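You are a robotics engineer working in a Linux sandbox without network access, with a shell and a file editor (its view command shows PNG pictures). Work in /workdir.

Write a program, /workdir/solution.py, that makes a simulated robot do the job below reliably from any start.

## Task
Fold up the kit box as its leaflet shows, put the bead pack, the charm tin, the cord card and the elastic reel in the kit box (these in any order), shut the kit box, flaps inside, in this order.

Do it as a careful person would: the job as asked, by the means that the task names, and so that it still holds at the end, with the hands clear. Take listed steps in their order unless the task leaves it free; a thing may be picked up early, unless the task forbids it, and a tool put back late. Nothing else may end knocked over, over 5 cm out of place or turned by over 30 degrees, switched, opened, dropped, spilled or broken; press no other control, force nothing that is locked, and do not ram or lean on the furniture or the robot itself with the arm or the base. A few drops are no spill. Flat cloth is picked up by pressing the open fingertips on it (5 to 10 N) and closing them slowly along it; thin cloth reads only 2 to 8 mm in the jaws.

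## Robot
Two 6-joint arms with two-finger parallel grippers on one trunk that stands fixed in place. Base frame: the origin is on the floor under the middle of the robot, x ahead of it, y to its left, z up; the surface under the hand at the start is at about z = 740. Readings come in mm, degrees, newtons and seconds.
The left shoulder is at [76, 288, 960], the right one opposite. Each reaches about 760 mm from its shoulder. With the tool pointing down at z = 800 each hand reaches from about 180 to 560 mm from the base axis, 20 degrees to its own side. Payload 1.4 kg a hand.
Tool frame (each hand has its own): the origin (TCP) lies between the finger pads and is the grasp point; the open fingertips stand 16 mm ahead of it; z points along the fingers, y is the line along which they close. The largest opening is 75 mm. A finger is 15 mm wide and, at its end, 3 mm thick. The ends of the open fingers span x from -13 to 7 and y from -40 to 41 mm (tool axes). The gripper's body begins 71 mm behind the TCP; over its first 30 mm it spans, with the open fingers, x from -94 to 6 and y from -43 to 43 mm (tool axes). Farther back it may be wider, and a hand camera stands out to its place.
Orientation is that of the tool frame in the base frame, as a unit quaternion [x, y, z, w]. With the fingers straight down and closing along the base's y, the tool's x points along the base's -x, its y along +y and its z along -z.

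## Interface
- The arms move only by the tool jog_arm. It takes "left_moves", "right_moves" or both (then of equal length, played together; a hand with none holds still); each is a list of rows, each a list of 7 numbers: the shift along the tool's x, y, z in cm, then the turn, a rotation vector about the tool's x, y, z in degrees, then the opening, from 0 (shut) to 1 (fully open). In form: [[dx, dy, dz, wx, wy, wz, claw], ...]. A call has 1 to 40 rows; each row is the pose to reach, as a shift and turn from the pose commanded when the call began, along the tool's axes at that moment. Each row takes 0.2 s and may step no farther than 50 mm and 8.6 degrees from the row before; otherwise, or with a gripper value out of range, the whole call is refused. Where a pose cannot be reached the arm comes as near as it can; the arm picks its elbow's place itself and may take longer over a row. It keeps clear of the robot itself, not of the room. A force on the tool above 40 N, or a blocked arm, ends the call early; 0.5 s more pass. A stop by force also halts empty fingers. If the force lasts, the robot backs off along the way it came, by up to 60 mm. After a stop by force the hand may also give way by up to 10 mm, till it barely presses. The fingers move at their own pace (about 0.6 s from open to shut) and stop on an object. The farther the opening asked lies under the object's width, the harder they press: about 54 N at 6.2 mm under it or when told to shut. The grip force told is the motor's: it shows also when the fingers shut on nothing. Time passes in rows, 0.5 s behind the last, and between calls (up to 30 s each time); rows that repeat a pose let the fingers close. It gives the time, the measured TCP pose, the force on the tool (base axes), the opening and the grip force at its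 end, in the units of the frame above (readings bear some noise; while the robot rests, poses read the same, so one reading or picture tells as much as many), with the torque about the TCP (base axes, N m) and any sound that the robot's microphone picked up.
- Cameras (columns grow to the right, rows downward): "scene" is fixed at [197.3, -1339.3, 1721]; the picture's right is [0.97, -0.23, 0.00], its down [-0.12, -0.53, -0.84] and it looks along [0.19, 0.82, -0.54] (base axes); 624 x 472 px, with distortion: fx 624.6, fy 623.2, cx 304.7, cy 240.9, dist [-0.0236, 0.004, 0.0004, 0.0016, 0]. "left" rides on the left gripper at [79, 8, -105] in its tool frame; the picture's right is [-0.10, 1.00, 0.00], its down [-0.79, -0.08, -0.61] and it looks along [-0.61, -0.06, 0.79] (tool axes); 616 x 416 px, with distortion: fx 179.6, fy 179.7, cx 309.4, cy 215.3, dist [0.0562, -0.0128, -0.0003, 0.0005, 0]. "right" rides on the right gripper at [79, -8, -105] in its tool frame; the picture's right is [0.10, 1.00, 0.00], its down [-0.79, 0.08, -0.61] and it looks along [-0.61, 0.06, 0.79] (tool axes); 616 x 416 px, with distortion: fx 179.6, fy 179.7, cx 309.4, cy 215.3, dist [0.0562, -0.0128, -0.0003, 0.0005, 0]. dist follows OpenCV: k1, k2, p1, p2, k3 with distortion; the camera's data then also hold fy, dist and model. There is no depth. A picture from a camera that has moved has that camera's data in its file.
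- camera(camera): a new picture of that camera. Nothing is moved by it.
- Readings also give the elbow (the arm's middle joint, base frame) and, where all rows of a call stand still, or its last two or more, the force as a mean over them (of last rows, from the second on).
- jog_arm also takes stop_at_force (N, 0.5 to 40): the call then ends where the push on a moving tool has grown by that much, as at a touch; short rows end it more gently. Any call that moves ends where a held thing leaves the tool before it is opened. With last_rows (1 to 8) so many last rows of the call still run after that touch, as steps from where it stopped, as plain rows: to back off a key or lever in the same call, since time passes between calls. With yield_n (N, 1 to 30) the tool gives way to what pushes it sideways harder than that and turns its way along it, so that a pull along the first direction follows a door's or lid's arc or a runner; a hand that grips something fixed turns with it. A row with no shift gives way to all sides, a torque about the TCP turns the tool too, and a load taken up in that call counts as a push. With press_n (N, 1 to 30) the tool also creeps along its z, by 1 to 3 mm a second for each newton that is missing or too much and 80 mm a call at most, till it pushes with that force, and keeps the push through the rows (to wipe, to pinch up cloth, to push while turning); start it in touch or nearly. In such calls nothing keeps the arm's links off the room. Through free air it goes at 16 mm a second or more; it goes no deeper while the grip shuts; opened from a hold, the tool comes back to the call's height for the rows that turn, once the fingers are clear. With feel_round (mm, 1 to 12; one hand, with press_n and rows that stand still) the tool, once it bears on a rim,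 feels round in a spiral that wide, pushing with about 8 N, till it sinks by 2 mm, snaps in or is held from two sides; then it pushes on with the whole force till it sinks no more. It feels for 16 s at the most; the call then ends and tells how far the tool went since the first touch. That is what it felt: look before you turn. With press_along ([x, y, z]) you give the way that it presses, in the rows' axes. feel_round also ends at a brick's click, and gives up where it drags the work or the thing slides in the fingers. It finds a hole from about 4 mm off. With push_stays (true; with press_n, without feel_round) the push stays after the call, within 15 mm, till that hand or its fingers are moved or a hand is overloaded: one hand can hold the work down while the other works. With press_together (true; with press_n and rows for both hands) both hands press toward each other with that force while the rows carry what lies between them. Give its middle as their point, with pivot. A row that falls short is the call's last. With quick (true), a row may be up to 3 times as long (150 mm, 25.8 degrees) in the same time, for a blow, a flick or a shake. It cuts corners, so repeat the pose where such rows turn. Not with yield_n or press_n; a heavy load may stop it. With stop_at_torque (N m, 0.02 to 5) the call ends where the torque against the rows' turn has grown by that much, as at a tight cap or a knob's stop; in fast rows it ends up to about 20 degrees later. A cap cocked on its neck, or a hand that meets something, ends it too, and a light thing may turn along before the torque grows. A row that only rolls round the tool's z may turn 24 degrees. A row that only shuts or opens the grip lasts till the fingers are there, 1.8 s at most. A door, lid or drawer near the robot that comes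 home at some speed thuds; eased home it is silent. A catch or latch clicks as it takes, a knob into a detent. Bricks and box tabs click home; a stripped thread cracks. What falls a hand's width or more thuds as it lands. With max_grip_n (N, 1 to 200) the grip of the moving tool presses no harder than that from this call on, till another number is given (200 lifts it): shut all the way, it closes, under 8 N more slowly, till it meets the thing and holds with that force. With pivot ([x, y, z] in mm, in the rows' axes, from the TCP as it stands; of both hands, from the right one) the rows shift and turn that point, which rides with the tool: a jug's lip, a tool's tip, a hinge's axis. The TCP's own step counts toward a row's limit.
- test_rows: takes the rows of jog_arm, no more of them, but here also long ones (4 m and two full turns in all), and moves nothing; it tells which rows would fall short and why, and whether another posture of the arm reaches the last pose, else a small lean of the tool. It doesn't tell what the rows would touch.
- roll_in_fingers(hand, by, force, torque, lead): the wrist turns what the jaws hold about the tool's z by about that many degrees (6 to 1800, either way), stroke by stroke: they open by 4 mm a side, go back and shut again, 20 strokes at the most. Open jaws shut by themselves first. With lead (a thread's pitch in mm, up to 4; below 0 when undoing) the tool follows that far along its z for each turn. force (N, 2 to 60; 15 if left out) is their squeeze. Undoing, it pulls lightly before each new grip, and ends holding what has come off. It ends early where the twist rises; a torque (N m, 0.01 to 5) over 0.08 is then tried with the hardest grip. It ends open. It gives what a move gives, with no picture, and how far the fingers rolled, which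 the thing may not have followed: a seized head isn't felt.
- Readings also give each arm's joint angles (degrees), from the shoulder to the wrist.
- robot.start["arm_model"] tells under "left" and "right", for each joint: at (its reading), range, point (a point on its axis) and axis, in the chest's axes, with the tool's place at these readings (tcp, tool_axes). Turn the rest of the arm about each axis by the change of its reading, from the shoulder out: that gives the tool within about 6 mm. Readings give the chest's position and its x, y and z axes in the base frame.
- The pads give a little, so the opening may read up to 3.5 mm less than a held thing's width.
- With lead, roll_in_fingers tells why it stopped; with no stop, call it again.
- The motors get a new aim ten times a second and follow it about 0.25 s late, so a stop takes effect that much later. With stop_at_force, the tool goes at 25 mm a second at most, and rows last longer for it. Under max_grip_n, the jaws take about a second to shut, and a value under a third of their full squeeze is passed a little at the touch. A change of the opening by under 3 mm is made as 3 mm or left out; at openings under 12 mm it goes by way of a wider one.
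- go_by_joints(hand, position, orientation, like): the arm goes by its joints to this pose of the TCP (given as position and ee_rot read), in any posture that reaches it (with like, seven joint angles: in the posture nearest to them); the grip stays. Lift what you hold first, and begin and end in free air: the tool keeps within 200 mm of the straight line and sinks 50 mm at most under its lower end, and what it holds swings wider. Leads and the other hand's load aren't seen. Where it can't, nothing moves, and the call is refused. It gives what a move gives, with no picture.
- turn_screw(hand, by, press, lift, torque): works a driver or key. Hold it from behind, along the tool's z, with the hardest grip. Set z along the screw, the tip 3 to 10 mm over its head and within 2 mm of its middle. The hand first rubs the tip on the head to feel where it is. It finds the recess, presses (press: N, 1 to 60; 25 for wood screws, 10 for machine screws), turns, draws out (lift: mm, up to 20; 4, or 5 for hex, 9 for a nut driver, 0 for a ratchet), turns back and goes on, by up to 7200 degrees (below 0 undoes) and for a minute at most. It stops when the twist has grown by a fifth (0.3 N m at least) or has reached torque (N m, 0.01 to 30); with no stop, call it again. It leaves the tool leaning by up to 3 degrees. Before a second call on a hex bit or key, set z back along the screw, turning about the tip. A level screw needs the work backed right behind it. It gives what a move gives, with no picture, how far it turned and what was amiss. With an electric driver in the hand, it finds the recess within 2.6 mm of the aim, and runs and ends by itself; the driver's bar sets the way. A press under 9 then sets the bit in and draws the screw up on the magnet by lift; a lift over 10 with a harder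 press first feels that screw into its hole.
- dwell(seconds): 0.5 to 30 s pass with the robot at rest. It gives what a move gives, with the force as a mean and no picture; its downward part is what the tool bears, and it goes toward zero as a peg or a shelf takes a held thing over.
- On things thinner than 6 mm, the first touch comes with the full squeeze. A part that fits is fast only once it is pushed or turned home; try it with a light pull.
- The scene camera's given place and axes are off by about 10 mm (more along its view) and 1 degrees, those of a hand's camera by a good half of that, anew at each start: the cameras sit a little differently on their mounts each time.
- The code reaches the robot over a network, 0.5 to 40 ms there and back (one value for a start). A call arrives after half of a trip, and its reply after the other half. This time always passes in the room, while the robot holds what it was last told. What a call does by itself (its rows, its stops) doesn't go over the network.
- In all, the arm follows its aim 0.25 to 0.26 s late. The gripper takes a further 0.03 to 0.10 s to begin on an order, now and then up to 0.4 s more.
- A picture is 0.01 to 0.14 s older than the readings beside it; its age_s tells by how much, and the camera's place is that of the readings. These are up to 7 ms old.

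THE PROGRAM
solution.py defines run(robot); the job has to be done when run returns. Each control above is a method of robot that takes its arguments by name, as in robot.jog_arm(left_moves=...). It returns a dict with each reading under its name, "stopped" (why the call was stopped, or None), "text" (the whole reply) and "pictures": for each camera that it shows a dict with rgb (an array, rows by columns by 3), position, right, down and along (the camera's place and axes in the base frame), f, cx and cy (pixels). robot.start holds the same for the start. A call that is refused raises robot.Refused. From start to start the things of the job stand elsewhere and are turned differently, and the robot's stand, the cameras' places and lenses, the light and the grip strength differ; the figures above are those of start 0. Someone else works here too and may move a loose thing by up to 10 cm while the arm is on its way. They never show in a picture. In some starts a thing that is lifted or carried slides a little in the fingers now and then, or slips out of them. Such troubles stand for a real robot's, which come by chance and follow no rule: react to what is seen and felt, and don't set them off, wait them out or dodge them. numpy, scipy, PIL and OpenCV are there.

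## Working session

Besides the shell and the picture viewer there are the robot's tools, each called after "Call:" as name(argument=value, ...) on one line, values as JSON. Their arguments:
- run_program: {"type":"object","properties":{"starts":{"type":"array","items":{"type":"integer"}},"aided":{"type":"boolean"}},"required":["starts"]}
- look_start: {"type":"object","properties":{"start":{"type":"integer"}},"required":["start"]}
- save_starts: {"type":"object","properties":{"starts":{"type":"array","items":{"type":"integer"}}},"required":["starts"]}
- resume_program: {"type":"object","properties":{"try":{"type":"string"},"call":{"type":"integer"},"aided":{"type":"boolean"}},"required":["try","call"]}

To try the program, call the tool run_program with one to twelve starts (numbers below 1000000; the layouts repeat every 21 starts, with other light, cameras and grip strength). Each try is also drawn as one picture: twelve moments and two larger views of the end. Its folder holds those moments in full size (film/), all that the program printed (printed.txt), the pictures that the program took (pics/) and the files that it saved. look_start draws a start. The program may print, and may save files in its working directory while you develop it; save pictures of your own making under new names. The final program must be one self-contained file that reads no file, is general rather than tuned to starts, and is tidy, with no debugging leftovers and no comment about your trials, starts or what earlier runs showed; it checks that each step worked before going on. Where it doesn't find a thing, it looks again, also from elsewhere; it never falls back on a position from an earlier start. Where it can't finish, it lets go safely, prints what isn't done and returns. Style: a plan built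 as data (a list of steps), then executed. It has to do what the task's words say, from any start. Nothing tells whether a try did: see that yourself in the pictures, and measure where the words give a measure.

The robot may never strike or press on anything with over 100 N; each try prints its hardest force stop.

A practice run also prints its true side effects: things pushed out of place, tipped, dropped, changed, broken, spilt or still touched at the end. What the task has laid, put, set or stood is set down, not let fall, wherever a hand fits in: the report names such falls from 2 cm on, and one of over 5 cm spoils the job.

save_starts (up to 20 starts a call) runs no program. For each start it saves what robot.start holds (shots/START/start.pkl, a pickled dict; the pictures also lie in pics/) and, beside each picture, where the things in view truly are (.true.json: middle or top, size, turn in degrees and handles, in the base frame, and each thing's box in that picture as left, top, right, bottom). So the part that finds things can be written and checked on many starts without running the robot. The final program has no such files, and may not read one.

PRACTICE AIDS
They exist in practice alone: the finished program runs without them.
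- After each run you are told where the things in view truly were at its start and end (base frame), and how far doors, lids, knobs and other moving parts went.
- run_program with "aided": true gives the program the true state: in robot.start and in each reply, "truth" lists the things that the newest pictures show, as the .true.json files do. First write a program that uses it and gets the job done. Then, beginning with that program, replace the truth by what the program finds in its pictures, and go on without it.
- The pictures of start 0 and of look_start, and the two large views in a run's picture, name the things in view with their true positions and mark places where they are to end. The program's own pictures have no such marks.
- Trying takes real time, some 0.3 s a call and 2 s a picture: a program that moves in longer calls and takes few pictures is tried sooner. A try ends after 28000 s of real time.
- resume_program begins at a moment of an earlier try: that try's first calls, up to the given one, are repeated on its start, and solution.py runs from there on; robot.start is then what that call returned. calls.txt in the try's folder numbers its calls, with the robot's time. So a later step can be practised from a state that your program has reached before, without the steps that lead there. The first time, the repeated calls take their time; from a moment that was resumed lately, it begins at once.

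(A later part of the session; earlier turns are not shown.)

```bash
cd /workdir && cut -c1-170 runs/090_start309/log.txt | sed -n '/^543/,$p'
```

```text
543 tuck/steer L(0,10,70)e(0,0,-2)F(0,0,-0) R(-1,-71,52)e(-1,0,-0)F(0,1,0) flap=64
544 tuck/steer L(1,10,74)e(1,0,2)F(0,0,-0) R(0,-64,53)e(0,2,2)F(0,2,0) bw=88 lid=68 flap=73
545 <genexpr>/lower L(1,9,75)e(1,-1,2)F(0,0,-2) R(0,-64,53)e(0,2,2)F(0,2,0)
546 lower/steer L(1,10,73)e(1,1,1)F(0,0,-2) R(0,-61,49)e(0,-2,-2)F(0,1,-0) bw=86 lid=71 flap=78
547 lower/steer L(1,11,74)e(1,1,1)F(0,0,-2) R(0,-60,49)e(0,-1,-2)F(0,2,0)
548 lower/steer L(1,11,74)e(1,1,2)F(0,-1,-2) R(0,-60,49)e(0,-1,-2)F(0,2,1)
549 lower/steer L(1,11,74)e(1,1,1)F(0,-1,-3) R(0,-60,49)e(0,-1,-2)F(0,2,1)
550 lower/steer L(1,11,73)e(1,1,1)F(0,-1,-3) R(0,-59,49)e(0,0,-2)F(0,2,1)
551 lower/steer L(2,10,73)e(2,3,7)F(0,-1,-3) R(0,-60,48)e(0,0,-3)F(0,2,2) lid=72
552 <genexpr>/lower L(2,11,73)e(2,1,1)F(0,0,-2) R(0,-60,48)e(0,0,-3)F(0,2,2)
553 lower/steer L(2,12,75)e(2,2,3)F(0,-1,-2) R(0,-57,51)e(0,-2,-0)F(0,2,3) bw=84 flap=82
554 lower/steer L(2,13,76)e(2,3,4)F(0,-1,-2) R(1,-56,53)e(1,-1,2)F(0,2,3) lid=70
555 lower/steer L(2,13,76)e(2,3,4)F(0,-1,-3) R(1,-56,53)e(1,-1,2)F(0,2,2)
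556 lower/steer L(2,13,76)e(2,3,4)F(0,-2,-3) R(0,-55,53)e(0,0,2)F(0,2,2)
557 lower/steer L(2,13,76)e(2,3,4)F(0,-2,-4) R(0,-54,52)e(0,1,1)F(0,2,1) flap=86
558 lower/steer L(2,9,74)e(2,1,8)F(0,-3,-4) R(0,-59,48)e(0,-3,-3)F(0,2,1) bw=87 flap=84
559 lower/steer L(2,7,74)e(2,1,12)F(-1,-3,-6) R(0,-61,47)e(0,-5,-4)F(0,3,2) bw=89 lid=69
560 <genexpr>/lower L(2,9,75)e(2,-1,3)F(0,0,-2) R(0,-57,48)e(0,-1,-3)F(0,3,2) bw=86 lid=70 flap=87
561 lower/steer L(4,13,77)e(4,3,5)F(0,0,-2) R(2,-51,52)e(2,0,1)F(0,3,2) lbe=89 bw=84 flap=90 MOVED  pack(3,-3) box(3,1,0;1;t0)
562 lower/steer L(4,13,77)e(4,4,5)F(0,-1,-3) R(2,-50,53)e(2,1,2)F(0,3,2) box(3,1,0;1;t0)
563 lower/steer L(4,14,77)e(4,4,5)F(0,-2,-3) R(2,-50,53)e(2,1,2)F(0,3,2) box(3,1,0;1;t0)
564 lower/steer L(4,13,77)e(4,3,5)F(-1,-2,-4) R(2,-51,51)e(2,0,0)F(0,3,1) box(3,1,0;1;t0)
565 lower/steer L(3,13,77)e(3,3,5)F(-1,-3,-5) R(2,-51,51)e(2,0,-0)F(0,3,1) box(3,1,0;1;t0)
566 lower/steer L(3,8,74)e(3,1,7)F(-1,-3,-5) R(0,-56,47)e(0,-4,-4)F(0,2,1) bw=87
567 lower/steer L(3,6,72)e(3,1,10)F(-1,-3,-6) R(-2,-57,45)e(-2,-5,-6)F(0,3,2) bw=89 flap=91
568 lower/steer L(3,5,70)e(3,0,12)F(-1,-3,-8) R(-2,-55,50)e(-2,-3,-1)F(0,4,3) flap=94
569 lower/steer L(3,5,70)e(3,1,15)F(-1,-3,-9) R(-1,-54,53)e(-1,-2,2)F(0,4,4)
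570 lower/steer L(3,5,70)e(3,1,15)F(-1,-3,-9) R(-1,-54,53)e(-1,-2,2)F(0,4,3)
571 lower/steer L(3,5,70)e(3,1,15)F(-2,-4,-9) R(-1,-54,53)e(-1,-2,2)F(0,4,3)
572 _tuck/tuck L(2,12,68)e(2,4,-1)F(0,-1,-2) R(1,-43,56)e(1,9,5)F(0,4,3) bw=85 lid=78 MOVED  pack(1,4) MOVED  card(5,5) MOVED m tin(3,5) MOVED  reel(4,6) box(2,6,0;1;t0)
573 _tuck/tuck L(2,12,68)e(2,4,-1)F(0,-1,-2) R(0,-98,56)e(0,0,-3) flap=88 box(2,6,0;1;t0)
574 tuck/steer L(1,11,68)e(1,3,-0)F(0,-2,-2) R(4,-92,61)e(4,2,2)F(0,0,1) box(2,5,0;1;t0)
575 tuck/steer L(1,8,69)e(1,0,0)F(0,-2,-2) R(2,-93,59)e(2,1,0)F(0,0,0) MOVED  card(-2,-4) MOVED m tin(-1,-4) MOVED  reel(-1,-4) box(2,3,0;1;t0)
576 tuck/steer L(1,8,69)e(1,-1,1)F(0,-2,-2) R(-2,-81,56)e(-2,-3,-3)F(0,0,0) box(2,3,0;1;t0)
577 tuck/steer L(1,8,69)e(1,-1,-0)F(0,-2,-2) R(1,-70,58)e(1,2,2)F(0,0,1) box(1,2,0;1;t0)
578 tuck/steer L(0,7,69)e(0,-2,-2)F(0,-2,-2) R(-2,-63,56)e(-2,3,2)F(0,1,0) box(1,2,0;1;t0)
579 tuck/steer L(-2,7,69)e(-2,-3,-3)F(0,-1,-2) R(-4,-56,52)e(-4,4,-0)F(0,1,-0) box(1,2,0;1;t0)
580 tuck/steer L(-2,8,70)e(-2,-2,-3)F(0,-1,-1) R(-1,-53,52)e(-1,2,1)F(0,1,0) flap=84 box(2,4,0;1;t0)
581 <genexpr>/lower L(-2,10,69)e(-2,0,-3)F(0,0,-2) R(-1,-53,52)e(-1,2,1)F(0,1,0) box(2,4,0;1;t0)
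582 lower/steer L(-2,10,70)e(-2,0,-2)F(0,0,-1) R(0,-52,52)e(0,-4,1)F(0,1,-0) flap=81 box(2,6,0;1;t0)
583 lower/steer L(-1,8,71)e(-1,-2,-1)F(0,0,-1) R(1,-50,52)e(1,-2,1)F(0,1,-0) MOVED  card(2,5) MOVED m tin(1,5) MOVED  reel(1,5) box(3,8,0;1;t0)
584 lower/steer L(1,8,71)e(1,1,4)F(0,0,-1) R(1,-49,52)e(1,0,1)F(0,1,-0) flap=79 box(3,9,0;1;t0)
585 lower/steer L(2,8,69)e(2,2,8)F(0,0,-1) R(1,-49,52)e(1,0,1)F(0,1,-1) box(3,9,0;1;t0)
586 lower/steer L(2,8,70)e(2,3,13)F(0,-1,-2) R(1,-50,51)e(1,-1,-0)F(0,1,-1) box(4,9,0;1;t0)
587 lower/steer L(3,8,71)e(3,4,15)F(0,-1,-4) R(1,-50,51)e(1,-1,-0)F(0,1,-1) box(4,9,0;1;t0)
588 lower/steer L(3,8,71)e(3,4,16)F(0,-2,-7) R(1,-50,50)e(1,-1,-1)F(0,2,-1) box(4,9,0;1;t0)
589 lower/steer L(3,8,72)e(3,4,16)F(0,-2,-9) R(1,-50,50)e(1,-1,-1)F(0,2,-0) box(4,9,0;1;t0)
590 <genexpr>/lower L(0,9,70)e(0,-1,-2)F(0,0,-2) R(1,-50,50)e(1,-1,-1)F(0,2,-0) flap=78 box(3,10,0;1;t0)
591 lower/steer L(-1,10,71)e(-1,0,-1)F(0,0,-1) R(1,-46,51)e(1,-2,-0)F(0,2,-0) MOVED  pack(2,5) MOVED  card(2,4) MOVED  reel(2,4) box(2,13,0;1;t0)
592 lower/steer L(0,9,70)e(0,2,4)F(0,0,-1) R(1,-45,51)e(1,0,0)F(0,2,-0) MOVED m tin(1,4) box(2,13,0;1;t0)
593 lower/steer L(0,8,70)e(0,3,9)F(0,-1,-2) R(1,-45,51)e(1,0,-0)F(0,2,-0) box(2,13,0;1;t0)
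594 lower/steer L(0,8,70)e(0,3,13)F(0,-1,-3) R(1,-46,51)e(1,-1,0)F(0,2,-0) flap=79 box(2,13,0;1;t0)
595 lower/steer L(0,8,71)e(0,4,16)F(0,-2,-5) R(1,-46,51)e(1,-1,0)F(0,2,-0) box(2,13,0;1;t0)
596 lower/steer L(1,8,72)e(1,4,16)F(0,-2,-7) R(1,-46,51)e(1,-1,0)F(0,2,-0) box(2,13,0;1;t0)
597 lower/steer L(1,8,72)e(1,4,17)F(0,-3,-9) R(1,-46,51)e(1,-1,0)F(0,2,-0) bw=87 box(2,13,0;1;t0)
598 <genexpr>/lower L(-1,10,72)e(-1,0,-1)F(0,0,-2) R(0,-44,52)e(0,1,1)F(0,2,-0) box(2,15,0;1;t0)
599 lower/steer L(-1,10,72)e(-1,0,0)F(0,-1,-1) R(-2,-41,51)e(-2,-1,0)F(0,2,-1) bw=85 MOVED  pack(1,4) MOVED  reel(1,4) box(2,17,0;1;t0)
600 lower/steer L(0,9,72)e(0,2,5)F(0,-1,-1) R(-2,-41,51)e(-2,0,0)F(0,2,-1) flap=78 MOVED m tin(1,4) box(2,18,0;1;t0)
601 lower/steer L(0,9,72)e(0,3,11)F(0,-1,-2) R(-2,-41,52)e(-2,0,1)F(0,2,-1) box(2,18,0;1;t0)
602 lower/steer L(1,9,73)e(1,4,15)F(0,-1,-4) R(-1,-41,52)e(-1,0,1)F(0,2,-1) MOVED  card(1,4) box(2,18,0;1;t0)
603 lower/steer L(1,9,73)e(1,5,18)F(0,-2,-6) R(-1,-41,51)e(-1,0,0)F(0,2,-1) box(2,18,0;1;t0)
604 lower/steer L(2,9,74)e(2,5,18)F(0,-3,-9) R(-1,-41,52)e(-1,0,1)F(0,2,-1) box(2,18,0;1;t0)
605 lower/steer L(2,9,73)e(2,4,18)F(0,-4,-9) R(-1,-41,51)e(-1,0,0)F(0,2,-1) box(2,18,0;1;t0)
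   FAILED the flap does not go in
606 let_go L(0,8,72)e(-1,-1,-1) R(-3,-46,50)e(-2,-5,-2) flap=74 box(2,18,0;1;t0)
607 let_go/rise L(-1,10,217)e(-1,2,-4) R(-1,-48,223)e(2,-2,2) bw=51 lid=46 rbe=88 flap=61 MOVED  pack(-13,-34) MOVED  card(-15,-39) MOVED m tin(-10,-36) MOVED  reel(-11,-
608 let_go/get_in_st box(2,-20,0;-3;t0)
609 let_go/get_in_st box(2,-20,0;-3;t0)
610 review/rise L(-2,11,220)e(-1,1,-0) box(2,-20,0;-3;t0)
   look@612 BAD n2 fit14,96 place(511,5,-16) 
   look@612 ok n2 fit25,36 place(509,-17,-17) off(-2,2,0;-1.5)
   scanned bw=46(51) lid=52(46)
   team@612 [('l', [28, 1]), ('r', [22, -1])] margin 9
613 approach/travel L(-1,185,218)e(-1,-1,-0) R(1,-45,217)e(1,0,-1)
   look@615 ok n2 fit22,25 place(508,-19,-18) off(0,2,0;0.7)
616 p2254/push_over L(1,169,120)e(1,-2,1) R(-3,-49,51)e(-3,-4,-1)
617 p2254/push_over R(-4,-47,46)e(-4,-2,3)F(0,1,-10) wt=85 iw=94
618 p2254/push_over L(0,101,90)e(0,0,-4) R(-4,-47,46)e(-4,-2,3)F(0,1,-10)
619 push_over/follow L(-3,56,95)e(-3,-6,1)F(0,-2,0) R(-4,-46,46)e(-4,-1,3)F(0,1,-10) bw=67 lid=52
620 push_over/follow L(-2,33,87)e(-2,0,-3)F(0,-1,-0) R(-4,-46,46)e(-4,-1,3)F(0,0,-9) bw=79 lid=59
621 push_over/follow L(-2,15,76)e(-2,1,-2)F(0,-1,-1) R(-4,-46,46)e(-4,-1,3)F(0,0,-9) bw=88 lid=63
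622 push_over/follow L(-2,10,71)e(-2,0,-2)F(0,-1,-1) R(-4,-46,46)e(-4,-1,3)F(0,0,-9) bw=91 lid=66 rbe=90
623 p2254/push_over L(-2,10,70)e(-2,0,-2)F(0,-1,-2) R(-3,-49,46)e(-3,-4,-2) lid=68 flap=59
624 push_over/steer L(-2,10,71)e(-2,0,-1)F(0,-1,-2) R(-3,-50,49)e(-3,-3,-5)F(0,1,0) flap=55
625 push_over/steer L(-1,10,71)e(-1,0,-1)F(0,-1,-2) R(-3,-50,50)e(-3,-3,-4)F(0,2,1)
626 p2254/push_over L(-1,10,72)e(-1,0,-0)F(0,-1,-2) R(4,-89,80)e(4,11,16)F(0,2,1) flap=48
627 _tuck/tuck L(-2,8,67)e(-2,-1,-3)F(0,-1,-2) R(4,-88,80)e(4,12,16)F(0,2,1) lid=72
628 _tuck/tuck L(-2,8,67)e(-2,-1,-3)F(0,-1,-2) R(-1,-99,57)e(-1,-1,-2)
629 tuck/steer L(-2,8,66)e(-2,0,-2)F(0,-1,-2) R(0,-95,59)e(0,-1,0)F(0,0,1)
630 tuck/steer L(-2,7,66)e(-2,-1,-3)F(0,-1,-1) R(1,-93,60)e(1,1,1)F(0,0,0)
631 tuck/steer L(-2,7,65)e(-2,-1,-3)F(0,-1,-1) R(0,-77,58)e(0,1,-1)F(0,0,0)
632 tuck/steer L(-1,7,66)e(-1,-1,-4)F(0,0,-0) R(0,-73,55)e(0,-1,-1)F(0,0,0) flap=54
633 tuck/steer L(1,9,70)e(1,0,-2)F(0,0,0) R(2,-66,54)e(2,0,0)F(0,1,1) bw=88 flap=64
634 tuck/steer L(2,11,73)e(2,1,0)F(0,0,0) R(1,-58,54)e(1,2,2)F(0,2,1) bw=86 flap=77
635 tuck/steer L(3,11,74)e(3,1,2)F(0,0,0) R(1,-53,53)e(1,2,2)F(0,2,0) flap=82
636 <genexpr>/lower L(3,10,74)e(3,0,2)F(0,0,-2) R(1,-53,53)e(1,2,2)F(0,2,0)
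637 lower/steer L(1,10,72)e(1,0,-1)F(0,-1,-2) R(0,-51,47)e(0,-3,-4)F(0,2,-0) lid=75 flap=84 box(0,3,0;1;t0)
638 lower/steer L(1,10,72)e(1,0,-1)F(0,-1,-2) R(0,-51,47)e(0,-3,-4)F(0,2,1) box(0,3,0;1;t0)
639 lower/steer L(1,10,72)e(1,0,-0)F(0,-1,-2) R(0,-50,47)e(0,-2,-4)F(0,3,2) flap=87 box(0,3,0;1;t0)
640 lower/steer L(1,10,72)e(1,3,5)F(0,-1,-2) R(0,-50,47)e(0,-1,-4)F(0,3,2) MOVED  card(3,3) box(1,3,0;1;t0)
641 lower/steer L(2,10,72)e(2,4,11)F(0,-1,-2) R(1,-50,47)e(1,-1,-4)F(0,3,3) MOVED m tin(3,3) box(1,3,0;1;t0)
642 lower/steer L(3,9,73)e(3,5,15)F(0,-2,-4) R(1,-50,47)e(1,-1,-4)F(0,3,4) box(1,3,0;1;t0)
643 lower/steer L(3,8,69)e(3,3,13)F(-1,-2,-6) R(4,-44,62)e(4,5,11)F(0,3,5) wt=87 iw=92 lid=77 flap=90 MOVED  reel(3,3) box(2,3,0;1;t0)
644 lower/steer L(3,8,69)e(3,3,14)F(-1,-3,-8) R(4,-44,63)e(4,5,12)F(0,3,2) box(2,3,0;1;t0)
645 lower/steer L(4,8,69)e(4,3,14)F(-1,-4,-9) R(4,-44,62)e(4,5,11)F(-1,2,0) box(2,3,0;1;t0)
646 <genexpr>/lower L(2,11,69)e(2,1,-4)F(0,0,-2) R(2,-42,62)e(2,7,11)F(-1,2,0) flap=88 MOVED  pack(3,4) box(2,5,0;1;t0)
647 lower/steer L(-1,10,69)e(-1,0,-4)F(0,-1,-1) R(-4,-45,48)e(-4,-1,-3)F(-1,1,-2) MOVED  reel(-1,4) box(0,6,0;1;t0)
648 lower/steer L(2,7,69)e(2,-1,2)F(0,-1,-0) R(-5,-45,48)e(-5,0,-3)F(0,1,-2) box(0,6,0;1;t0)
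649 lower/steer L(3,6,69)e(3,1,7)F(0,-1,-1) R(-5,-45,48)e(-5,0,-3)F(0,1,-1) box(1,7,0;1;t0)
650 lower/steer L(3,6,69)e(3,1,12)F(0,-1,-2) R(-4,-46,48)e(-4,-1,-3)F(0,1,-0) box(1,7,0;1;t0)
651 lower/steer L(3,5,69)e(3,1,14)F(0,-1,-4) R(-4,-46,48)e(-4,-1,-3)F(0,1,0) flap=90 box(1,6,0;1;t0)
652 lower/steer L(4,5,70)e(4,1,15)F(-1,-1,-6) R(-1,-45,51)e(-1,0,-0)F(0,2,1) box(1,6,0;1;t0)
653 lower/steer L(4,5,71)e(4,1,15)F(-1,-1,-8) R(-1,-45,51)e(-1,0,0)F(0,2,1) box(1,6,0;1;t0)
654 <genexpr>/lower L(-1,9,69)e(-1,-1,-3)F(0,0,-2) R(2,-43,52)e(2,2,1)F(0,2,1) flap=88 MOVED  card(2,4) MOVED m tin(1,4) box(1,8,0;1;t0)
655 lower/steer L(0,10,70)e(0,0,-2)F(0,0,-1) R(3,-39,57)e(3,1,6)F(0,1,1) box(1,9,0;2;t0)
656 lower/steer L(2,8,70)e(2,1,3)F(0,0,-1) R(3,-40,55)e(3,1,4)F(0,1,-0) box(2,10,0;2;t0)
657 lower/steer L(2,8,69)e(2,2,8)F(0,0,-1) R(1,-42,50)e(1,-1,-1)F(0,1,-1) MOVED  reel(3,3) box(2,9,0;2;t0)
658 lower/steer L(3,7,70)e(3,3,12)F(0,-1,-2) R(-1,-42,48)e(-1,-1,-3)F(0,1,-1) box(2,9,0;2;t0)
659 lower/steer L(3,8,70)e(3,3,15)F(0,-1,-4) R(0,-42,49)e(0,-1,-2)F(0,1,-0) box(2,9,0;2;t0)
660 lower/steer L(3,8,71)e(3,4,16)F(0,-2,-6) R(-1,-42,48)e(-1,-1,-3)F(0,1,-0) box(2,9,0;2;t0)
661 lower/steer L(3,8,71)e(3,4,16)F(-1,-2,-9) R(-1,-42,49)e(-1,-1,-2)F(0,2,1) box(2,9,0;2;t0)
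662 _tuck/tuck L(1,8,70)e(1,-1,1)F(0,-1,-2) R(-1,-42,49)e(-1,-1,-2)F(0,2,1) box(2,9,0;2;t0)
663 _tuck/tuck L(1,8,70)e(1,-1,1)F(0,-1,-2) R(0,-97,58)e(0,1,-1) box(2,9,0;2;t0)
664 tuck/steer L(0,8,70)e(0,0,2)F(0,-1,-2) R(0,-94,59)e(0,0,0)F(0,0,0) box(2,9,0;2;t0)
665 tuck/steer L(0,8,70)e(0,0,2)F(0,-1,-2) R(0,-94,59)e(0,0,0)F(0,0,0) box(2,9,0;2;t0)
666 tuck/steer L(0,8,70)e(0,0,2)F(0,-1,-3) R(-1,-80,58)e(-1,-2,-1)F(0,0,0) box(2,9,0;2;t0)
667 tuck/steer L(0,8,70)e(0,0,1)F(0,-1,-3) R(-1,-69,58)e(-1,3,2)F(0,0,0) box(2,9,0;2;t0)
668 tuck/steer L(0,8,70)e(0,-1,-1)F(0,-1,-3) R(-2,-62,54)e(-2,4,0)F(0,1,-0) box(2,9,0;2;t0)
669 tuck/steer L(0,9,70)e(0,-1,-2)F(0,-1,-3) R(0,-56,54)e(0,4,2)F(0,1,-0) box(2,9,0;2;t0)
670 tuck/steer L(0,9,70)e(0,-1,-2)F(0,0,-3) R(0,-52,52)e(0,3,1)F(0,1,-1) box(2,9,0;2;t0)
671 <genexpr>/lower L(-1,9,71)e(-1,-1,-2)F(0,0,-2) R(0,-52,52)e(0,3,1)F(0,1,-1) box(2,9,0;2;t0)
672 lower/steer L(-1,9,70)e(-1,-1,-2)F(0,0,-1) R(0,-47,49)e(0,1,-2)F(0,0,-1) box(2,9,0;2;t0)
673 lower/steer L(1,8,70)e(1,0,3)F(0,0,-1) R(-1,-49,49)e(-1,0,-2)F(0,0,-0) box(2,9,0;2;t0)
674 lower/steer L(1,7,69)e(1,1,8)F(0,0,-1) R(0,-48,49)e(0,1,-2)F(0,0,0) box(3,9,0;2;t0)
675 lower/steer L(3,6,69)e(3,2,12)F(0,0,-3) R(1,-47,51)e(1,2,0)F(0,0,0) box(4,8,0;1;t0)
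676 lower/steer L(3,6,70)e(3,2,14)F(0,-1,-4) R(2,-47,51)e(2,2,-0)F(0,0,0) box(4,8,0;1;t0)
677 lower/steer L(3,6,70)e(3,2,15)F(0,-1,-6) R(1,-49,50)e(1,0,-1)F(0,0,0) box(4,8,0;1;t0)
678 lower/steer L(4,6,71)e(4,2,15)F(0,-1,-8) R(1,-49,50)e(1,0,-1)F(0,0,1) box(4,8,0;1;t0)
679 <genexpr>/lower L(-2,9,69)e(-2,-1,-3)F(0,0,-2) R(1,-49,50)e(1,0,-1)F(0,0,1) box(3,7,0;1;t0)
680 lower/steer L(-3,10,70)e(-3,0,-3)F(0,0,-1) R(2,-44,54)e(2,0,3)F(0,0,1) box(3,7,0;1;t0)
681 lower/steer L(0,8,69)e(0,0,3)F(0,0,-1) R(0,-47,52)e(0,-2,1)F(0,0,0) flap=80 MOVED  pack(4,1) box(3,9,0;1;t0)
682 lower/steer L(0,7,69)e(0,1,7)F(0,0,-1) R(0,-47,52)e(0,-2,1) box(3,9,0;1;t0)
683 lower/steer L(1,7,69)e(1,3,12)F(0,-1,-2) R(0,-47,52)e(0,-2,1)F(0,0,-0) box(5,8,0;1;t0)
684 lower/steer L(2,7,70)e(2,3,15)F(0,-1,-4) R(0,-48,51)e(0,-3,-0)F(0,0,-0) box(5,8,0;1;t0)
685 lower/steer L(2,7,70)e(2,3,15)F(0,-2,-6) R(-1,-48,51)e(-1,-3,-0)F(0,1,-0) box(5,8,0;1;t0)
686 lower/steer L(2,7,71)e(2,3,15)F(0,-2,-8) R(0,-48,51)e(0,-3,-0)F(0,1,-0) box(5,8,0;1;t0)
687 <genexpr>/lower L(-1,11,70)e(-1,1,-2)F(0,0,-2) R(0,-47,51)e(0,-2,-0)F(0,1,-0) flap=78 box(4,9,0;1;t0)
688 lower/steer L(-1,9,71)e(-1,-1,-2)F(0,-1,-1) R(0,-45,51)e(0,-5,-0)F(0,1,-0) MOVED  card(4,2) box(3,12,0;1;t0)
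689 lower/steer L(-1,10,72)e(-1,0,-0)F(0,-1,-1) R(1,-39,52)e(1,1,1)F(0,2,-0) MOVED  pack(2,6) MOVED  card(1,4) MOVED m tin(5,6) MOVED  reel(4,4) box(4,16,0;1;t0)
690 lower/steer L(1,8,71)e(1,1,5)F(0,0,-1) R(2,-38,53)e(2,3,2)F(0,2,-0) box(5,17,0;1;t0)
691 lower/steer L(2,8,71)e(2,2,10)F(0,-1,-2) R(1,-39,51)e(1,2,0)F(0,1,-1) box(5,16,0;1;t0)
692 lower/steer L(3,7,71)e(3,3,14)F(0,-1,-3) R(-1,-42,48)e(-1,-1,-3)F(0,1,-1) box(6,16,0;1;t0)
693 lower/steer L(4,7,72)e(4,3,17)F(0,-1,-5) R(-1,-42,48)e(-1,-1,-3)F(0,1,-0) box(6,16,0;1;t0)
694 lower/steer L(4,7,73)e(4,3,17)F(0,-2,-7) R(-1,-42,48)e(-1,-1,-3)F(0,1,0) box(6,16,0;1;t0)
695 lower/steer L(4,7,73)e(4,3,18)F(0,-2,-9) R(-1,-42,49)e(-1,-1,-2)F(0,2,1) flap=76 box(6,16,0;1;t0)
   FAILED the flap does not go in
696 let_go L(4,10,72)e(0,3,-1) R(-1,-45,47)e(-1,-3,-2) flap=74 box(6,16,0;1;t0)
697 let_go/rise L(5,13,216)e(0,3,-4) R(0,-43,218)e(1,2,-2) bw=51 lid=46 rbe=88 flap=61 box(6,15,0;1;t0)
698 let_go/get_in_st box(6,15,0;1;t0)
699 let_go/get_in_st box(6,15,0;1;t0)
700 review/rise L(1,14,220)e(-3,1,-0) R(-1,-44,219)e(0,-1,-2) box(6,15,0;1;t0)
   look@702 BAD n2 fit15,61 place(508,-19,-18) 
   look@702 ok n2 fit84,90 place(519,-4,-17) off(1,-3,0;-0.1)
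   scanned bw=38(51) lid=60(46)
   team@702 [('l', [28, 1]), ('r', [30, -1])] margin 7
703 approach/travel L(0,189,218)e(0,-1,4) R(0,-45,213)e(0,0,-1)
   look@705 ok n2 fit34,43 place(519,-7,-18) off(-1,3,0;0.8)
706 p2254/push_over L(1,176,116)e(1,1,2) R(0,-45,50)e(0,0,-2)
707 p2254/push_over R(0,-44,45)e(0,1,2)F(0,1,-8)
< truncated lines 171-199 >
...(1,4,3) lid=72 flap=66 box(0,6,0;-2;t0)
737 lower/steer L(6,9,72)e(6,4,14)F(-2,-3,-9) R(-5,-66,42)e(-5,-17,-9)F(1,4,4) lid=76 flap=45 box(0,6,0;-2;t0)
738 <genexpr>/lower L(11,19,83)e(11,9,10)F(0,0,-2) R(2,-44,53)e(2,5,2)F(1,4,4) lid=68 flap=76 MOVED  pack(6,2) MOVED  card(6,2) MOVED m tin(6,2) MOVED  reel(9,2) box(5,9,
739 lower/steer L(12,20,83)e(12,10,11)F(-1,-2,-3) R(1,-45,55)e(1,-1,4)F(1,3,3) flap=74 box(5,9,0;-2;t0)
740 lower/steer L(11,16,81)e(11,9,15)F(-1,-3,-5) R(1,-48,51)e(1,-3,-0)F(0,3,3) flap=72 box(6,8,0;-2;t0)
741 lower/steer L(11,12,76)e(11,7,15)F(-2,-5,-7) R(-1,-57,44)e(-1,-12,-7)F(0,3,3) bw=85 lid=72 flap=60 box(5,8,0;-3;t0)
742 lower/steer L(11,11,72)e(11,6,15)F(-2,-6,-9) R(-1,-64,42)e(-1,-19,-9)F(0,4,3) lid=76 flap=45 box(5,8,0;-3;t0)
743 <genexpr>/lower L(12,18,81)e(12,8,9)F(0,0,-2) R(1,-42,49)e(1,3,-2)F(0,4,3) bw=83 lid=68 flap=80 box(6,9,0;-4;t0)
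744 lower/steer L(13,20,85)e(13,10,13)F(-1,-2,-3) R(2,-38,53)e(2,2,2)F(0,4,3) lid=65 flap=84 box(6,9,0;-4;t0)
745 lower/steer L(13,18,83)e(13,11,16)F(-1,-3,-5) R(1,-44,51)e(1,-3,-0)F(0,3,3) lid=67 flap=78 box(6,9,0;-4;t0)
746 lower/steer L(13,15,80)e(13,9,18)F(-2,-5,-7) R(0,-51,47)e(0,-10,-4)F(0,4,3) bw=85 lid=70 flap=69 box(6,9,0;-4;t0)
747 lower/steer L(10,11,72)e(10,6,14)F(-2,-6,-9) R(-3,-63,41)e(-3,-22,-10)F(0,4,3) lid=76 flap=48 box(5,9,0;-4;t0)
748 _tuck/tuck L(13,16,79)e(13,8,10)F(0,-1,-2) R(-1,-46,45)e(-1,-5,-6)F(0,4,3) lid=70 flap=76 MOVED  pack(1,4) box(6,9,0;-5;t0)
749 _tuck/tuck L(8,12,78)e(8,4,8)F(0,-1,-2) R(-2,-96,60)e(-2,2,1) flap=61 box(6,9,0;-5;t0)
750 tuck/steer L(-1,6,69)e(-1,-2,1)F(0,-2,-3) R(-3,-95,58)e(-3,-1,-1)F(0,0,-0) bw=90 lid=73 box(6,9,0;-5;t0)
751 tuck/steer L(-3,7,66)e(-3,-1,-2)F(0,-1,-3) R(0,-94,58)e(0,0,-1)F(0,0,0) lid=75 box(6,9,0;-5;t0)
752 tuck/steer L(-4,7,66)e(-4,-1,-3)F(0,-1,-3) R(2,-78,59)e(2,0,-0)F(0,0,0) box(6,9,0;-5;t0)
753 tuck/steer L(-3,9,66)e(-3,0,-3)F(0,-1,-3) R(3,-68,60)e(3,4,4)F(0,0,0) box(6,9,0;-5;t0)
754 tuck/steer L(-3,9,67)e(-3,0,-4)F(0,-1,-2) R(-2,-65,51)e(-2,1,-3)F(0,0,-0) box(6,9,0;-5;t0)
755 tuck/steer L(-3,9,67)e(-3,-1,-5)F(0,-1,-2) R(-1,-57,54)e(-1,3,2)F(0,1,0) flap=63 box(6,9,0;-5;t0)
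756 tuck/steer L(-2,9,68)e(-2,-1,-4)F(0,-1,-1) R(0,-53,53)e(0,2,2)F(0,1,-0) bw=87 lid=77 flap=67 box(6,9,0;-5;t0)
757 <genexpr>/lower L(-3,9,68)e(-3,-1,-4)F(0,0,-2) R(0,-53,53)e(0,2,2)F(0,1,-0) box(6,9,0;-5;t0)
758 lower/steer L(-3,11,67)e(-3,1,-5)F(0,0,-1) R(1,-49,50)e(1,-1,-1)F(0,1,-0) bw=85 lid=79 flap=70 MOVED m tin(3,4) box(7,12,0;-5;t0)
759 lower/steer L(2,7,69)e(2,-1,2)F(0,0,-0) R(1,-48,51)e(1,1,0)F(0,1,-0) box(6,13,0;-5;t0)
760 lower/steer L(2,4,64)e(2,-1,2)F(0,0,-1) R(1,-48,51)e(1,1,-0)F(0,1,-0) bw=87 flap=65 box(6,13,0;-5;t0)
761 lower/steer L(2,3,60)e(2,-1,2)F(0,0,-1) R(1,-48,51)e(1,1,-0)F(0,1,-0) lid=82 flap=58 box(6,13,0;-5;t0)
762 tuck/press L(1,1,54)e(1,-3,1)F(0,-2,-5) R(-2,-80,55)e(-2,0,-1) bw=91 lid=85 flap=39 box(6,13,0;-5;t0)
763 press/steer L(1,1,53)e(1,-2,6)F(0,-2,-5) flap=33 box(6,13,0;-5;t0)
764 press/steer L(2,1,53)e(2,-2,6)F(0,-1,-6) box(6,13,0;-5;t0)
765 press/steer L(2,1,53)e(2,-2,6)F(0,-1,-7) flap=30 box(6,13,0;-5;t0)
   FAILED the flap does not go in
766 let_go L(2,1,55)e(0,0,2) R(-4,-83,54)e(-2,-2,-1) flap=42 box(6,13,0;-5;t0)
767 let_go/rise L(2,0,223)e(0,-1,3) R(-5,-84,218)e(-1,-1,-2) bw=51 lid=50 rbe=88 flap=49 box(7,11,0;-5;t0)
768 let_go/get_in_st box(7,11,0;-5;t0)
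769 let_go/get_in_st box(7,11,0;-5;t0)
770 review/rise R(-3,-84,224)e(1,0,4) box(7,11,0;-5;t0)
   look@772 BAD n2 fit21,54 place(519,-7,-18) 
   look@772 ok n2 fit50,53 place(529,4,-22) off(1,-3,0;-0.2)
   scanned bw=58(51) lid=40(50)
   slide 529,4,-22 -> 529,4,-7 of 529,4,-7 [('left', 90, 10, 10)]
773 approach/travel L(-98,12,224)e(-2,2,-0)g48 R(-37,-343,197)e(0,0,-0)
   look@774 ok n1 fit123,171 place(530,3,-22) off(-1,0,0;-0.3)
775 carry/pinch L(-98,11,23)e(-1,1,4)g48 bw=46 lid=57
776 pinch/grip L(-97,10,23)e(-1,0,4)g2G51
777 make_read/carry L(-97,-11,23)e(0,4,2)g2G51 MOVED  pack(8,-7) MOVED  card(14,11) MOVED m tin(-3,-6) MOVED  reel(4,16) box(2,6,1;15;t0)
778 make_read/carry L(-96,13,23)e(1,3,4)g2G51 box(4,5,0;0;t0)
779 make_read/carry L(-96,14,24)e(1,4,5)g24 box(4,5,0;0;t0)
780 make_read/rise L(-100,13,217)e(-4,-1,-8)g24 R(-127,-322,226)e(-2,0,1) lid=50 box(4,5,0;0;t0)
   look@781 ok n1 fit82,146 place(534,8,-6) off(0,0,0;-0.7)
   team@781 [('l', [15, 1]), ('r', [14, -1])] margin 9
782 approach/rise L(-105,8,226)e(0,-1,2)g24
783 approach/travel L(2,179,226)e(2,-1,1) R(2,-44,225)e(2,1,0)
   look@785 ok n2 fit18,25 place(534,15,-8) off(1,-7,0;1.3)
786 p2254/push_over L(-2,165,124)e(-2,0,-1) R(-5,-46,45)e(-5,-1,-7)
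787 p2254/push_over R(-3,-45,42)e(-3,0,-1)F(0,1,-11)
788 p2254/push_over L(0,96,97)e(0,2,-2) R(-3,-45,42)e(-3,0,-1)F(0,1,-11)
789 push_over/follow L(-5,49,99)e(-5,-6,0)F(0,-2,0) R(-3,-45,42)e(-3,0,-1)F(0,1,-11) bw=62 lid=55
790 push_over/follow L(1,22,90)e(1,-2,-0)F(0,-1,-0) R(-3,-45,42)e(-3,0,-1)F(0,0,-11) bw=74 lid=64
791 push_over/follow L(2,20,89)e(2,7,12)F(0,0,-0) R(-3,-45,42)e(-3,0,-1)F(0,0,-11) lbe=92 lw=97 bw=75 rbe=91 rw=93
792 push_over/follow L(-1,3,75)e(-1,-9,-1)F(0,-3,-4) R(-3,-45,42)e(-3,0,-1)F(0,1,-11) lbe=89 lw=93 bw=84 lid=73 rbe=89 rw=92
793 p2254/push_over L(-2,3,74)e(-2,-7,2)F(0,-1,-2) R(-5,-46,41)e(-5,-1,-7)
794 push_over/steer L(-1,6,74)e(-1,-4,2)F(0,0,-3) R(-4,-49,48)e(-4,-2,-6)F(0,0,1) flap=35
795 push_over/steer L(0,7,74)e(0,-3,2)F(0,1,-3) R(-3,-48,51)e(-3,-1,-3)F(0,1,2) flap=33
796 p2254/push_over L(0,12,69)e(0,2,-3)F(0,1,-3) R(8,-93,78)e(8,7,14)F(0,1,2) lid=75 flap=47
797 _tuck/tuck L(-2,8,65)e(-2,0,-4)F(0,-1,-2) R(8,-92,78)e(8,8,14)F(0,1,2) lid=79
798 _tuck/tuck L(-2,8,65)e(-2,-1,-4)F(0,-1,-2) R(-1,-99,58)e(-1,-1,-1)
799 tuck/steer L(-2,7,64)e(-2,-1,-5)F(0,-1,-1) R(0,-93,59)e(0,1,0)F(0,0,0) bw=86
800 tuck/steer L(-2,6,65)e(-2,-2,-3)F(0,-1,-1) R(0,-93,60)e(0,1,1)F(0,0,0)
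801 tuck/steer L(-1,5,65)e(-1,-3,-3)F(0,0,-0) R(0,-81,59)e(0,-3,-0)F(0,0,-0) lid=77
802 tuck/steer L(-1,6,66)e(-1,-3,-3)F(0,0,0) R(0,-74,57)e(0,-2,1)F(0,1,0) flap=59
803 tuck/steer L(0,8,73)e(0,-1,1)F(0,1,1) R(2,-60,58)e(2,6,4)F(0,1,-0) flap=64 MOVED  pack(3,7) MOVED  card(4,9) MOVED m tin(2,8) MOVED  reel(3,10) box(2,9,0;1;t0)
804 tuck/steer L(2,11,74)e(2,1,2)F(0,1,1) R(1,-58,52)e(1,2,0)F(0,1,-1) lid=79 flap=66 box(0,12,0;1;t0)
805 tuck/steer L(1,11,75)e(1,1,2)F(0,1,0) R(0,-50,51)e(0,5,0)F(0,2,-1) MOVED  pack(0,12) MOVED  card(0,10) MOVED m tin(1,12) MOVED  reel(1,10) box(1,20,0;-0;t0)
806 <genexpr>/lower L(-3,9,74)e(-3,-1,2)F(0,0,-2) R(-1,-50,51)e(-1,5,0)F(0,2,-1) box(1,20,0;-0;t0)
807 lower/steer L(-2,10,73)e(-2,0,1)F(0,0,-2) R(-1,-50,49)e(-1,-2,-2)F(0,1,-1) flap=68 box(1,20,0;-0;t0)
808 lower/steer L(-3,8,63)e(-3,1,-4)F(0,0,-2) R(-1,-47,51)e(-1,2,-0)F(0,1,-1) lid=84 flap=56 box(1,20,0;-0;t0)
809 lower/steer L(-2,6,61)e(-2,0,-1)F(0,-1,-1) R(-1,-47,50)e(-1,2,-1)F(0,1,-1) bw=89 flap=52 box(1,20,0;-0;t0)
810 tuck/press L(-1,4,58)e(-1,0,5)F(0,-2,-5) R(-1,-79,54)e(-1,1,-2) bw=91 flap=35 box(1,20,0;-0;t0)
811 press/steer L(-1,4,57)e(-1,1,10)F(0,-2,-6) flap=30 box(1,20,0;-0;t0)
812 press/steer L(0,4,57)e(0,1,10)F(0,-2,-7) lid=86 flap=27 box(1,20,0;-0;t0)
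813 press/steer L(0,4,57)e(0,1,10)F(0,-2,-8) flap=24 box(1,20,0;-0;t0)
814 _tuck/tuck L(-3,6,65)e(-3,-3,-5)F(0,-1,-2) lid=80 flap=45 box(1,20,0;-0;t0)
815 _tuck/tuck L(-3,7,65)e(-3,-2,-5)F(0,-1,-2) R(-1,-97,57)e(-1,1,-2) box(1,20,0;-0;t0)
816 tuck/steer L(-2,7,66)e(-2,-1,-3)F(0,-1,-1) R(4,-92,63)e(4,2,4)F(0,0,0) box(1,20,0;-0;t0)
817 tuck/steer L(-2,7,68)e(-2,-1,-1)F(0,0,-1) R(-1,-96,57)e(-1,-2,-2)F(0,0,-1) lid=78 box(1,20,0;-0;t0)
818 tuck/steer L(1,7,71)e(1,-1,2)F(0,0,-1) R(-2,-82,57)e(-2,-4,-2)F(0,0,-0) bw=88 box(1,20,0;-0;t0)
819 tuck/steer L(2,8,71)e(2,-1,2)F(0,0,-1) R(1,-70,58)e(1,2,2)F(0,1,0) box(1,20,0;-0;t0)
820 tuck/steer L(1,10,72)e(1,0,1)F(0,0,-1) R(0,-61,56)e(0,5,2)F(0,1,-0) bw=86 flap=48 box(1,20,0;-0;t0)
821 tuck/steer L(1,10,72)e(1,0,0)F(0,0,-1) R(-1,-59,51)e(-1,1,-1)F(0,1,-0) flap=54 box(1,20,0;-0;t0)
822 tuck/steer L(1,10,72)e(1,0,0)F(0,0,-2) R(-1,-56,48)e(-1,-1,-3)F(0,1,-0) flap=60 box(1,20,0;-0;t0)
823 <genexpr>/lower L(1,8,72)e(1,-2,0)F(0,0,-2) R(-1,-56,48)e(-1,-1,-3)F(0,1,-0) box(1,20,0;-0;t0)
824 lower/steer L(1,10,73)e(1,0,0)F(0,0,-2) R(-1,-53,47)e(-1,-5,-4)F(0,1,0) flap=64 box(1,21,0;-0;t0)
825 lower/steer L(1,11,75)e(1,1,3)F(0,0,-2) R(0,-49,48)e(0,-1,-3)F(0,2,1) flap=71 box(1,21,0;-0;t0)
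826 lower/steer L(1,9,74)e(1,2,8)F(0,0,-2) R(0,-49,48)e(0,0,-3)F(0,2,2) box(1,21,0;-0;t0)
827 lower/steer L(1,9,73)e(1,3,11)F(0,-1,-3) R(0,-50,46)e(0,-1,-5)F(0,2,2) flap=68 box(2,21,0;-0;t0)
828 lower/steer L(2,8,70)e(2,4,13)F(0,-1,-5) R(0,-56,44)e(0,-7,-7)F(0,2,3) lid=81 flap=57 box(2,21,0;-0;t0)
829 lower/steer L(2,7,68)e(2,3,12)F(0,-2,-7) R(1,-60,45)e(1,-11,-6)F(0,3,5) lid=82 flap=45 box(2,22,0;-0;t0)
830 <genexpr>/lower L(2,15,78)e(2,5,6)F(0,0,-2) R(2,-43,55)e(2,6,4)F(0,3,5) bw=84 lid=74 flap=73 MOVED  pack(3,3) MOVED  card(3,5) MOVED m tin(2,4) MOVED  reel(2,5) box(3
831 lower/steer L(3,16,81)e(3,6,9)F(0,-1,-2) R(3,-42,58)e(3,2,7)F(0,3,4) flap=74 box(4,25,0;1;t0)
832 lower/steer L(1,11,73)e(1,3,7)F(0,-2,-4) R(0,-48,46)e(0,-3,-5)F(0,2,3) lid=78 flap=68 box(2,24,0;-0;t0)
833 lower/steer L(2,10,72)e(2,4,11)F(0,-3,-5) R(0,-51,45)e(0,-6,-6)F(0,3,3) flap=64 box(2,24,0;-0;t0)
834 lower/steer L(2,10,72)e(2,5,14)F(0,-3,-7) R(0,-53,45)e(0,-8,-6)F(0,4,5) lid=80 flap=59 box(2,24,0;-0;t0)
835 lower/steer L(3,10,69)e(3,5,14)F(0,-4,-9) R(0,-57,44)e(0,-12,-7)F(0,5,6) lid=82 flap=50 box(2,24,0;-0;t0)
836 lower/steer L(3,9,68)e(3,5,13)F(-1,-5,-9) R(0,-59,45)e(0,-14,-6)F(0,6,7) flap=45 box(2,24,0;-0;t0)
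837 lower/steer L(5,11,71)e(5,7,15)F(-1,-6,-9) R(-3,-68,41)e(-3,-23,-10)F(0,6,7) lead[2](3,-4,-3,-8,-9,3;98;17) lead[2](3,-4,-3,-9,-10,3;107;20) bw=86 box(3,25,0;-0;t0) !
838 steer/get_in_st L(6,12,72)e(6,8,16)F(-1,-6,-9) R(-1,-64,42)e(-1,-19,-9)F(0,5,5) box(3,25,0;-0;t0)
839 steer/get_in_st L(6,12,71)e(6,8,16)F(-1,-6,-9) R(-1,-64,42)e(-1,-19,-9)F(0,5,5) box(3,25,0;-0;t0)
840 lower/steer L(-7,-7,59)e(-7,-11,4)F(-1,-6,-9) R(8,4,92)e(8,49,41)F(0,5,5) bw=91 lid=86 flap=30 MOVED  pack(-8,-8) MOVED  card(-9,-10) MOVED m tin(-7,-8) MOVED  reel(-
841 tuck/press L(-7,-5,57)e(-7,-9,4)F(0,-2,-5) R(0,-81,55)e(0,-1,-1) box(-4,15,0;-0;t0)
842 press/steer L(-6,-4,57)e(-6,-7,10)F(0,-1,-6) box(-4,15,0;-0;t0)
843 press/steer L(-6,-3,57)e(-6,-7,10)F(1,1,-7) flap=26 box(-4,15,0;-0;t0)
844 press/steer L(-6,-3,55)e(-6,-6,8)F(1,2,-8) lid=89 flap=12 box(-4,15,0;-0;t0)
   FAILED the flap does not go in
845 let_go L(-8,-5,57)e(-2,-3,2) R(-1,-83,51)e(-1,-1,-3) lid=86 flap=30 box(-4,15,0;-0;t0)
846 let_go/rise L(-7,-6,219)e(1,-1,-1) R(1,-80,226)e(2,2,6) bw=52 lid=52 flap=34 box(-4,14,0;-1;t0)
847 let_go/get_in_st box(-4,14,0;-1;t0)
848 let_go/get_in_st box(-4,14,0;-1;t0)
849 review/rise L(-9,-7,217)e(-1,-1,-3) box(-4,14,0;-1;t0)
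   look@851 ok n2 fit15,57 place(532,16,-8) off(-2,13,0;-0.6)
   scanned bw=62(52) lid=32(52)
   team@851 [('l', [15, 1]), ('r', [22, -1])] margin 7
852 approach/rise L(-6,-7,227)e(1,0,-2)
853 approach/travel L(4,182,229)e(4,1,0) R(0,-45,225)e(0,0,-3)
   look@855 ok n2 fit38,44 place(532,16,-8) off(1,0,0;0.2)
856 p2254/push_over L(-1,165,122)e(-1,0,-3) R(0,-44,48)e(0,1,-4)
857 p2254/push_over R(-1,-42,46)e(-1,3,3)F(0,1,-10)
858 p2254/push_over L(0,94,99)e(0,-1,-2) R(-1,-42,46)e(-1,3,3)F(0,1,-10)
859 push_over/follow L(-3,48,100)e(-3,-8,-1)F(0,-2,0) R(-1,-42,46)e(-1,3,3)F(0,1,-10) bw=67 lid=58
860 push_over/follow L(1,36,94)e(1,8,2)F(0,-1,-0) R(0,-43,46)e(0,2,3)F(0,0,-10) lbe=92 bw=71 lid=64
861 push_over/follow L(-5,9,91)e(-5,-12,3)F(0,-3,-1) R(-1,-42,46)e(-1,3,3)F(0,1,-10) bw=82 lid=66
862 push_over/follow L(-1,10,87)e(-1,-1,14)F(0,0,-1) R(0,-43,46)e(0,2,3)F(0,0,-10)
863 push_over/follow L(-4,8,71)e(-4,-2,-2)F(0,-1,-4) R(-1,-42,47)e(-1,3,4)F(0,1,-10) lbe=89 bw=85 lid=77 flap=31
864 p2254/push_over L(-5,7,71)e(-5,-3,-1)F(0,-1,-2) R(0,-47,46)e(0,-2,-2)
865 push_over/steer L(-5,8,70)e(-5,-2,-2)F(0,-1,-2) R(-2,-49,50)e(-2,-2,-4)F(0,0,0) flap=26
866 push_over/steer L(-5,8,70)e(-5,-2,-2)F(0,0,-2) R(-3,-48,52)e(-3,-1,-2)F(0,1,1) flap=24
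867 p2254/push_over L(-4,9,70)e(-4,-1,-2)F(0,0,-2) R(1,-94,71)e(1,6,7)F(0,1,1) flap=33
868 _tuck/tuck L(-5,7,64)e(-5,-2,-5)F(0,-1,-2) R(1,-94,71)e(1,6,7)F(0,1,1) lid=81
869 _tuck/tuck L(-5,7,64)e(-5,-2,-5)F(0,-1,-2) R(0,-98,58)e(0,0,-1)
870 tuck/steer L(-4,6,63)e(-4,-2,-5)F(0,-1,-1) R(0,-95,58)e(0,-1,-1)F(0,0,0)
871 tuck/steer L(-3,7,65)e(-3,-1,-4)F(0,0,-0) R(1,-94,60)e(1,0,1)F(0,0,0)
872 tuck/steer L(-1,7,66)e(-1,-1,-2)F(1,0,0) R(0,-78,60)e(0,0,1)F(0,0,0)
873 tuck/steer L(2,7,69)e(2,-1,-1)F(1,0,1) R(0,-71,57)e(0,1,1)F(0,0,0) lid=78
874 tuck/steer L(4,9,74)e(4,-1,3)F(1,0,1) R(1,-65,54)e(1,1,-0)F(0,1,0) lid=75 flap=44
875 tuck/steer L(4,10,75)e(4,0,3)F(0,0,0) R(-1,-61,52)e(-1,-1,0)F(0,1,0) flap=49
876 tuck/steer L(3,13,75)e(3,3,3)F(0,0,-0) R(-2,-56,49)e(-2,-1,-2)F(0,2,-0) flap=52 MOVED  pack(0,6) MOVED m tin(1,5) MOVED  reel(1,4) box(0,6,0;-1;t0)
877 <genexpr>/lower L(3,12,75)e(3,2,3)F(0,0,-2) R(-2,-56,49)e(-2,-1,-2)F(0,2,-0) box(0,7,0;-1;t0)
878 lower/steer L(2,12,76)e(2,2,3)F(0,-1,-2) R(-3,-54,47)e(-3,-6,-4)F(0,2,0) flap=54 MOVED  card(0,5) box(-1,8,0;-1;t0)
879 lower/steer L(2,12,76)e(2,2,4)F(0,-1,-2) R(-2,-54,47)e(-2,-6,-4)F(0,3,1) box(0,8,0;-1;t0)
880 lower/steer L(2,13,76)e(2,3,4)F(0,-2,-3) R(-2,-53,48)e(-2,-5,-3)F(0,4,2) box(-1,9,0;-1;t0)
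881 lower/steer L(2,13,76)e(2,3,4)F(0,-2,-4) R(-2,-53,48)e(-2,-5,-3)F(0,4,2) box(-1,9,0;-1;t0)
882 lower/steer L(2,13,76)e(2,3,3)F(0,-2,-4) R(-2,-53,48)e(-2,-5,-3)F(0,5,3) box(-1,9,0;-1;t0)
883 lower/steer L(2,13,76)e(2,5,10)F(-1,-3,-5) R(-2,-53,48)e(-2,-4,-3)F(0,6,3) box(0,9,0;-1;t0)
884 lower/steer L(3,12,76)e(3,7,14)F(-1,-4,-6) R(-2,-55,47)e(-2,-6,-4)F(1,6,4) flap=51 box(0,9,0;-1;t0)
885 lower/steer L(4,14,59)e(4,10,2)F(-1,-5,-8) R(0,-59,46)e(0,-10,-5)F(1,6,4) bw=87 lid=88 flap=-10 MOVED  pack(3,10) MOVED  card(3,9) MOVED m tin(2,10) MOVED  reel(2,10)
886 tuck/press L(-2,7,46)e(-2,3,-6)F(0,-2,-5) R(-1,-78,54)e(-1,2,-2) LS=90 lid=96 flap=-60 MOVED  reel(-1,4) box(-1,20,0;0;t0)
887 press/steer L(-2,3,47)e(-2,-1,-0)F(0,-3,-4) flap=-57 box(-1,20,0;0;t0)
888 press/steer L(-2,3,47)e(-2,0,-0)F(0,-2,-4) box(-1,20,0;0;t0)
889 press/steer L(-2,2,47)e(-2,-1,0)F(0,-2,-4) box(-1,20,0;0;t0)
890 p2262/ease L(-1,2,48)e(0,0,1) lid=94 flap=-43 box(-1,20,0;0;t0)
891 review/rise L(-4,4,99)e(-2,2,-4) R(-1,-79,103)e(1,0,-0) bw=83 lid=68 flap=-24 box(-1,20,0;0;t0)
   look@893 BAD n2 fit1,53 place(532,16,-8) 
   look@893 ok n2 fit71,119 place(547,42,-8) off(-13,-9,0;-0.1)
   scanned bw=86(83) lid=60(68)
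   FAILED the lid stands open
   FAILED 5 tries did not do it
894 <module>/let_go L(-16,-24,98)e(0,1,-1) R(-12,-107,105)e(1,1,2)
895 let_go/rise L(-14,-23,228)e(1,2,8) R(-11,-108,220)e(0,-1,-1) bw=52 lid=56 flap=-20 box(0,-3,0;-0;t0)
896 let_go/get_in_st box(0,-3,0;-0;t0)
897 let_go/get_in_st box(0,-3,0;-0;t0)
== end @897 1292s real 1089s {'LS': 90.0, 'lbe': 89.3, 'lfe': 89.5, 'lw': 94.5, 'bw': 51.5, 'fw': 89.3, 'wt': 88.0, 'iw': 91.1, 'lid': 55.8, 'rbe': 89.0, 'rw': 90.9, 'fla
```

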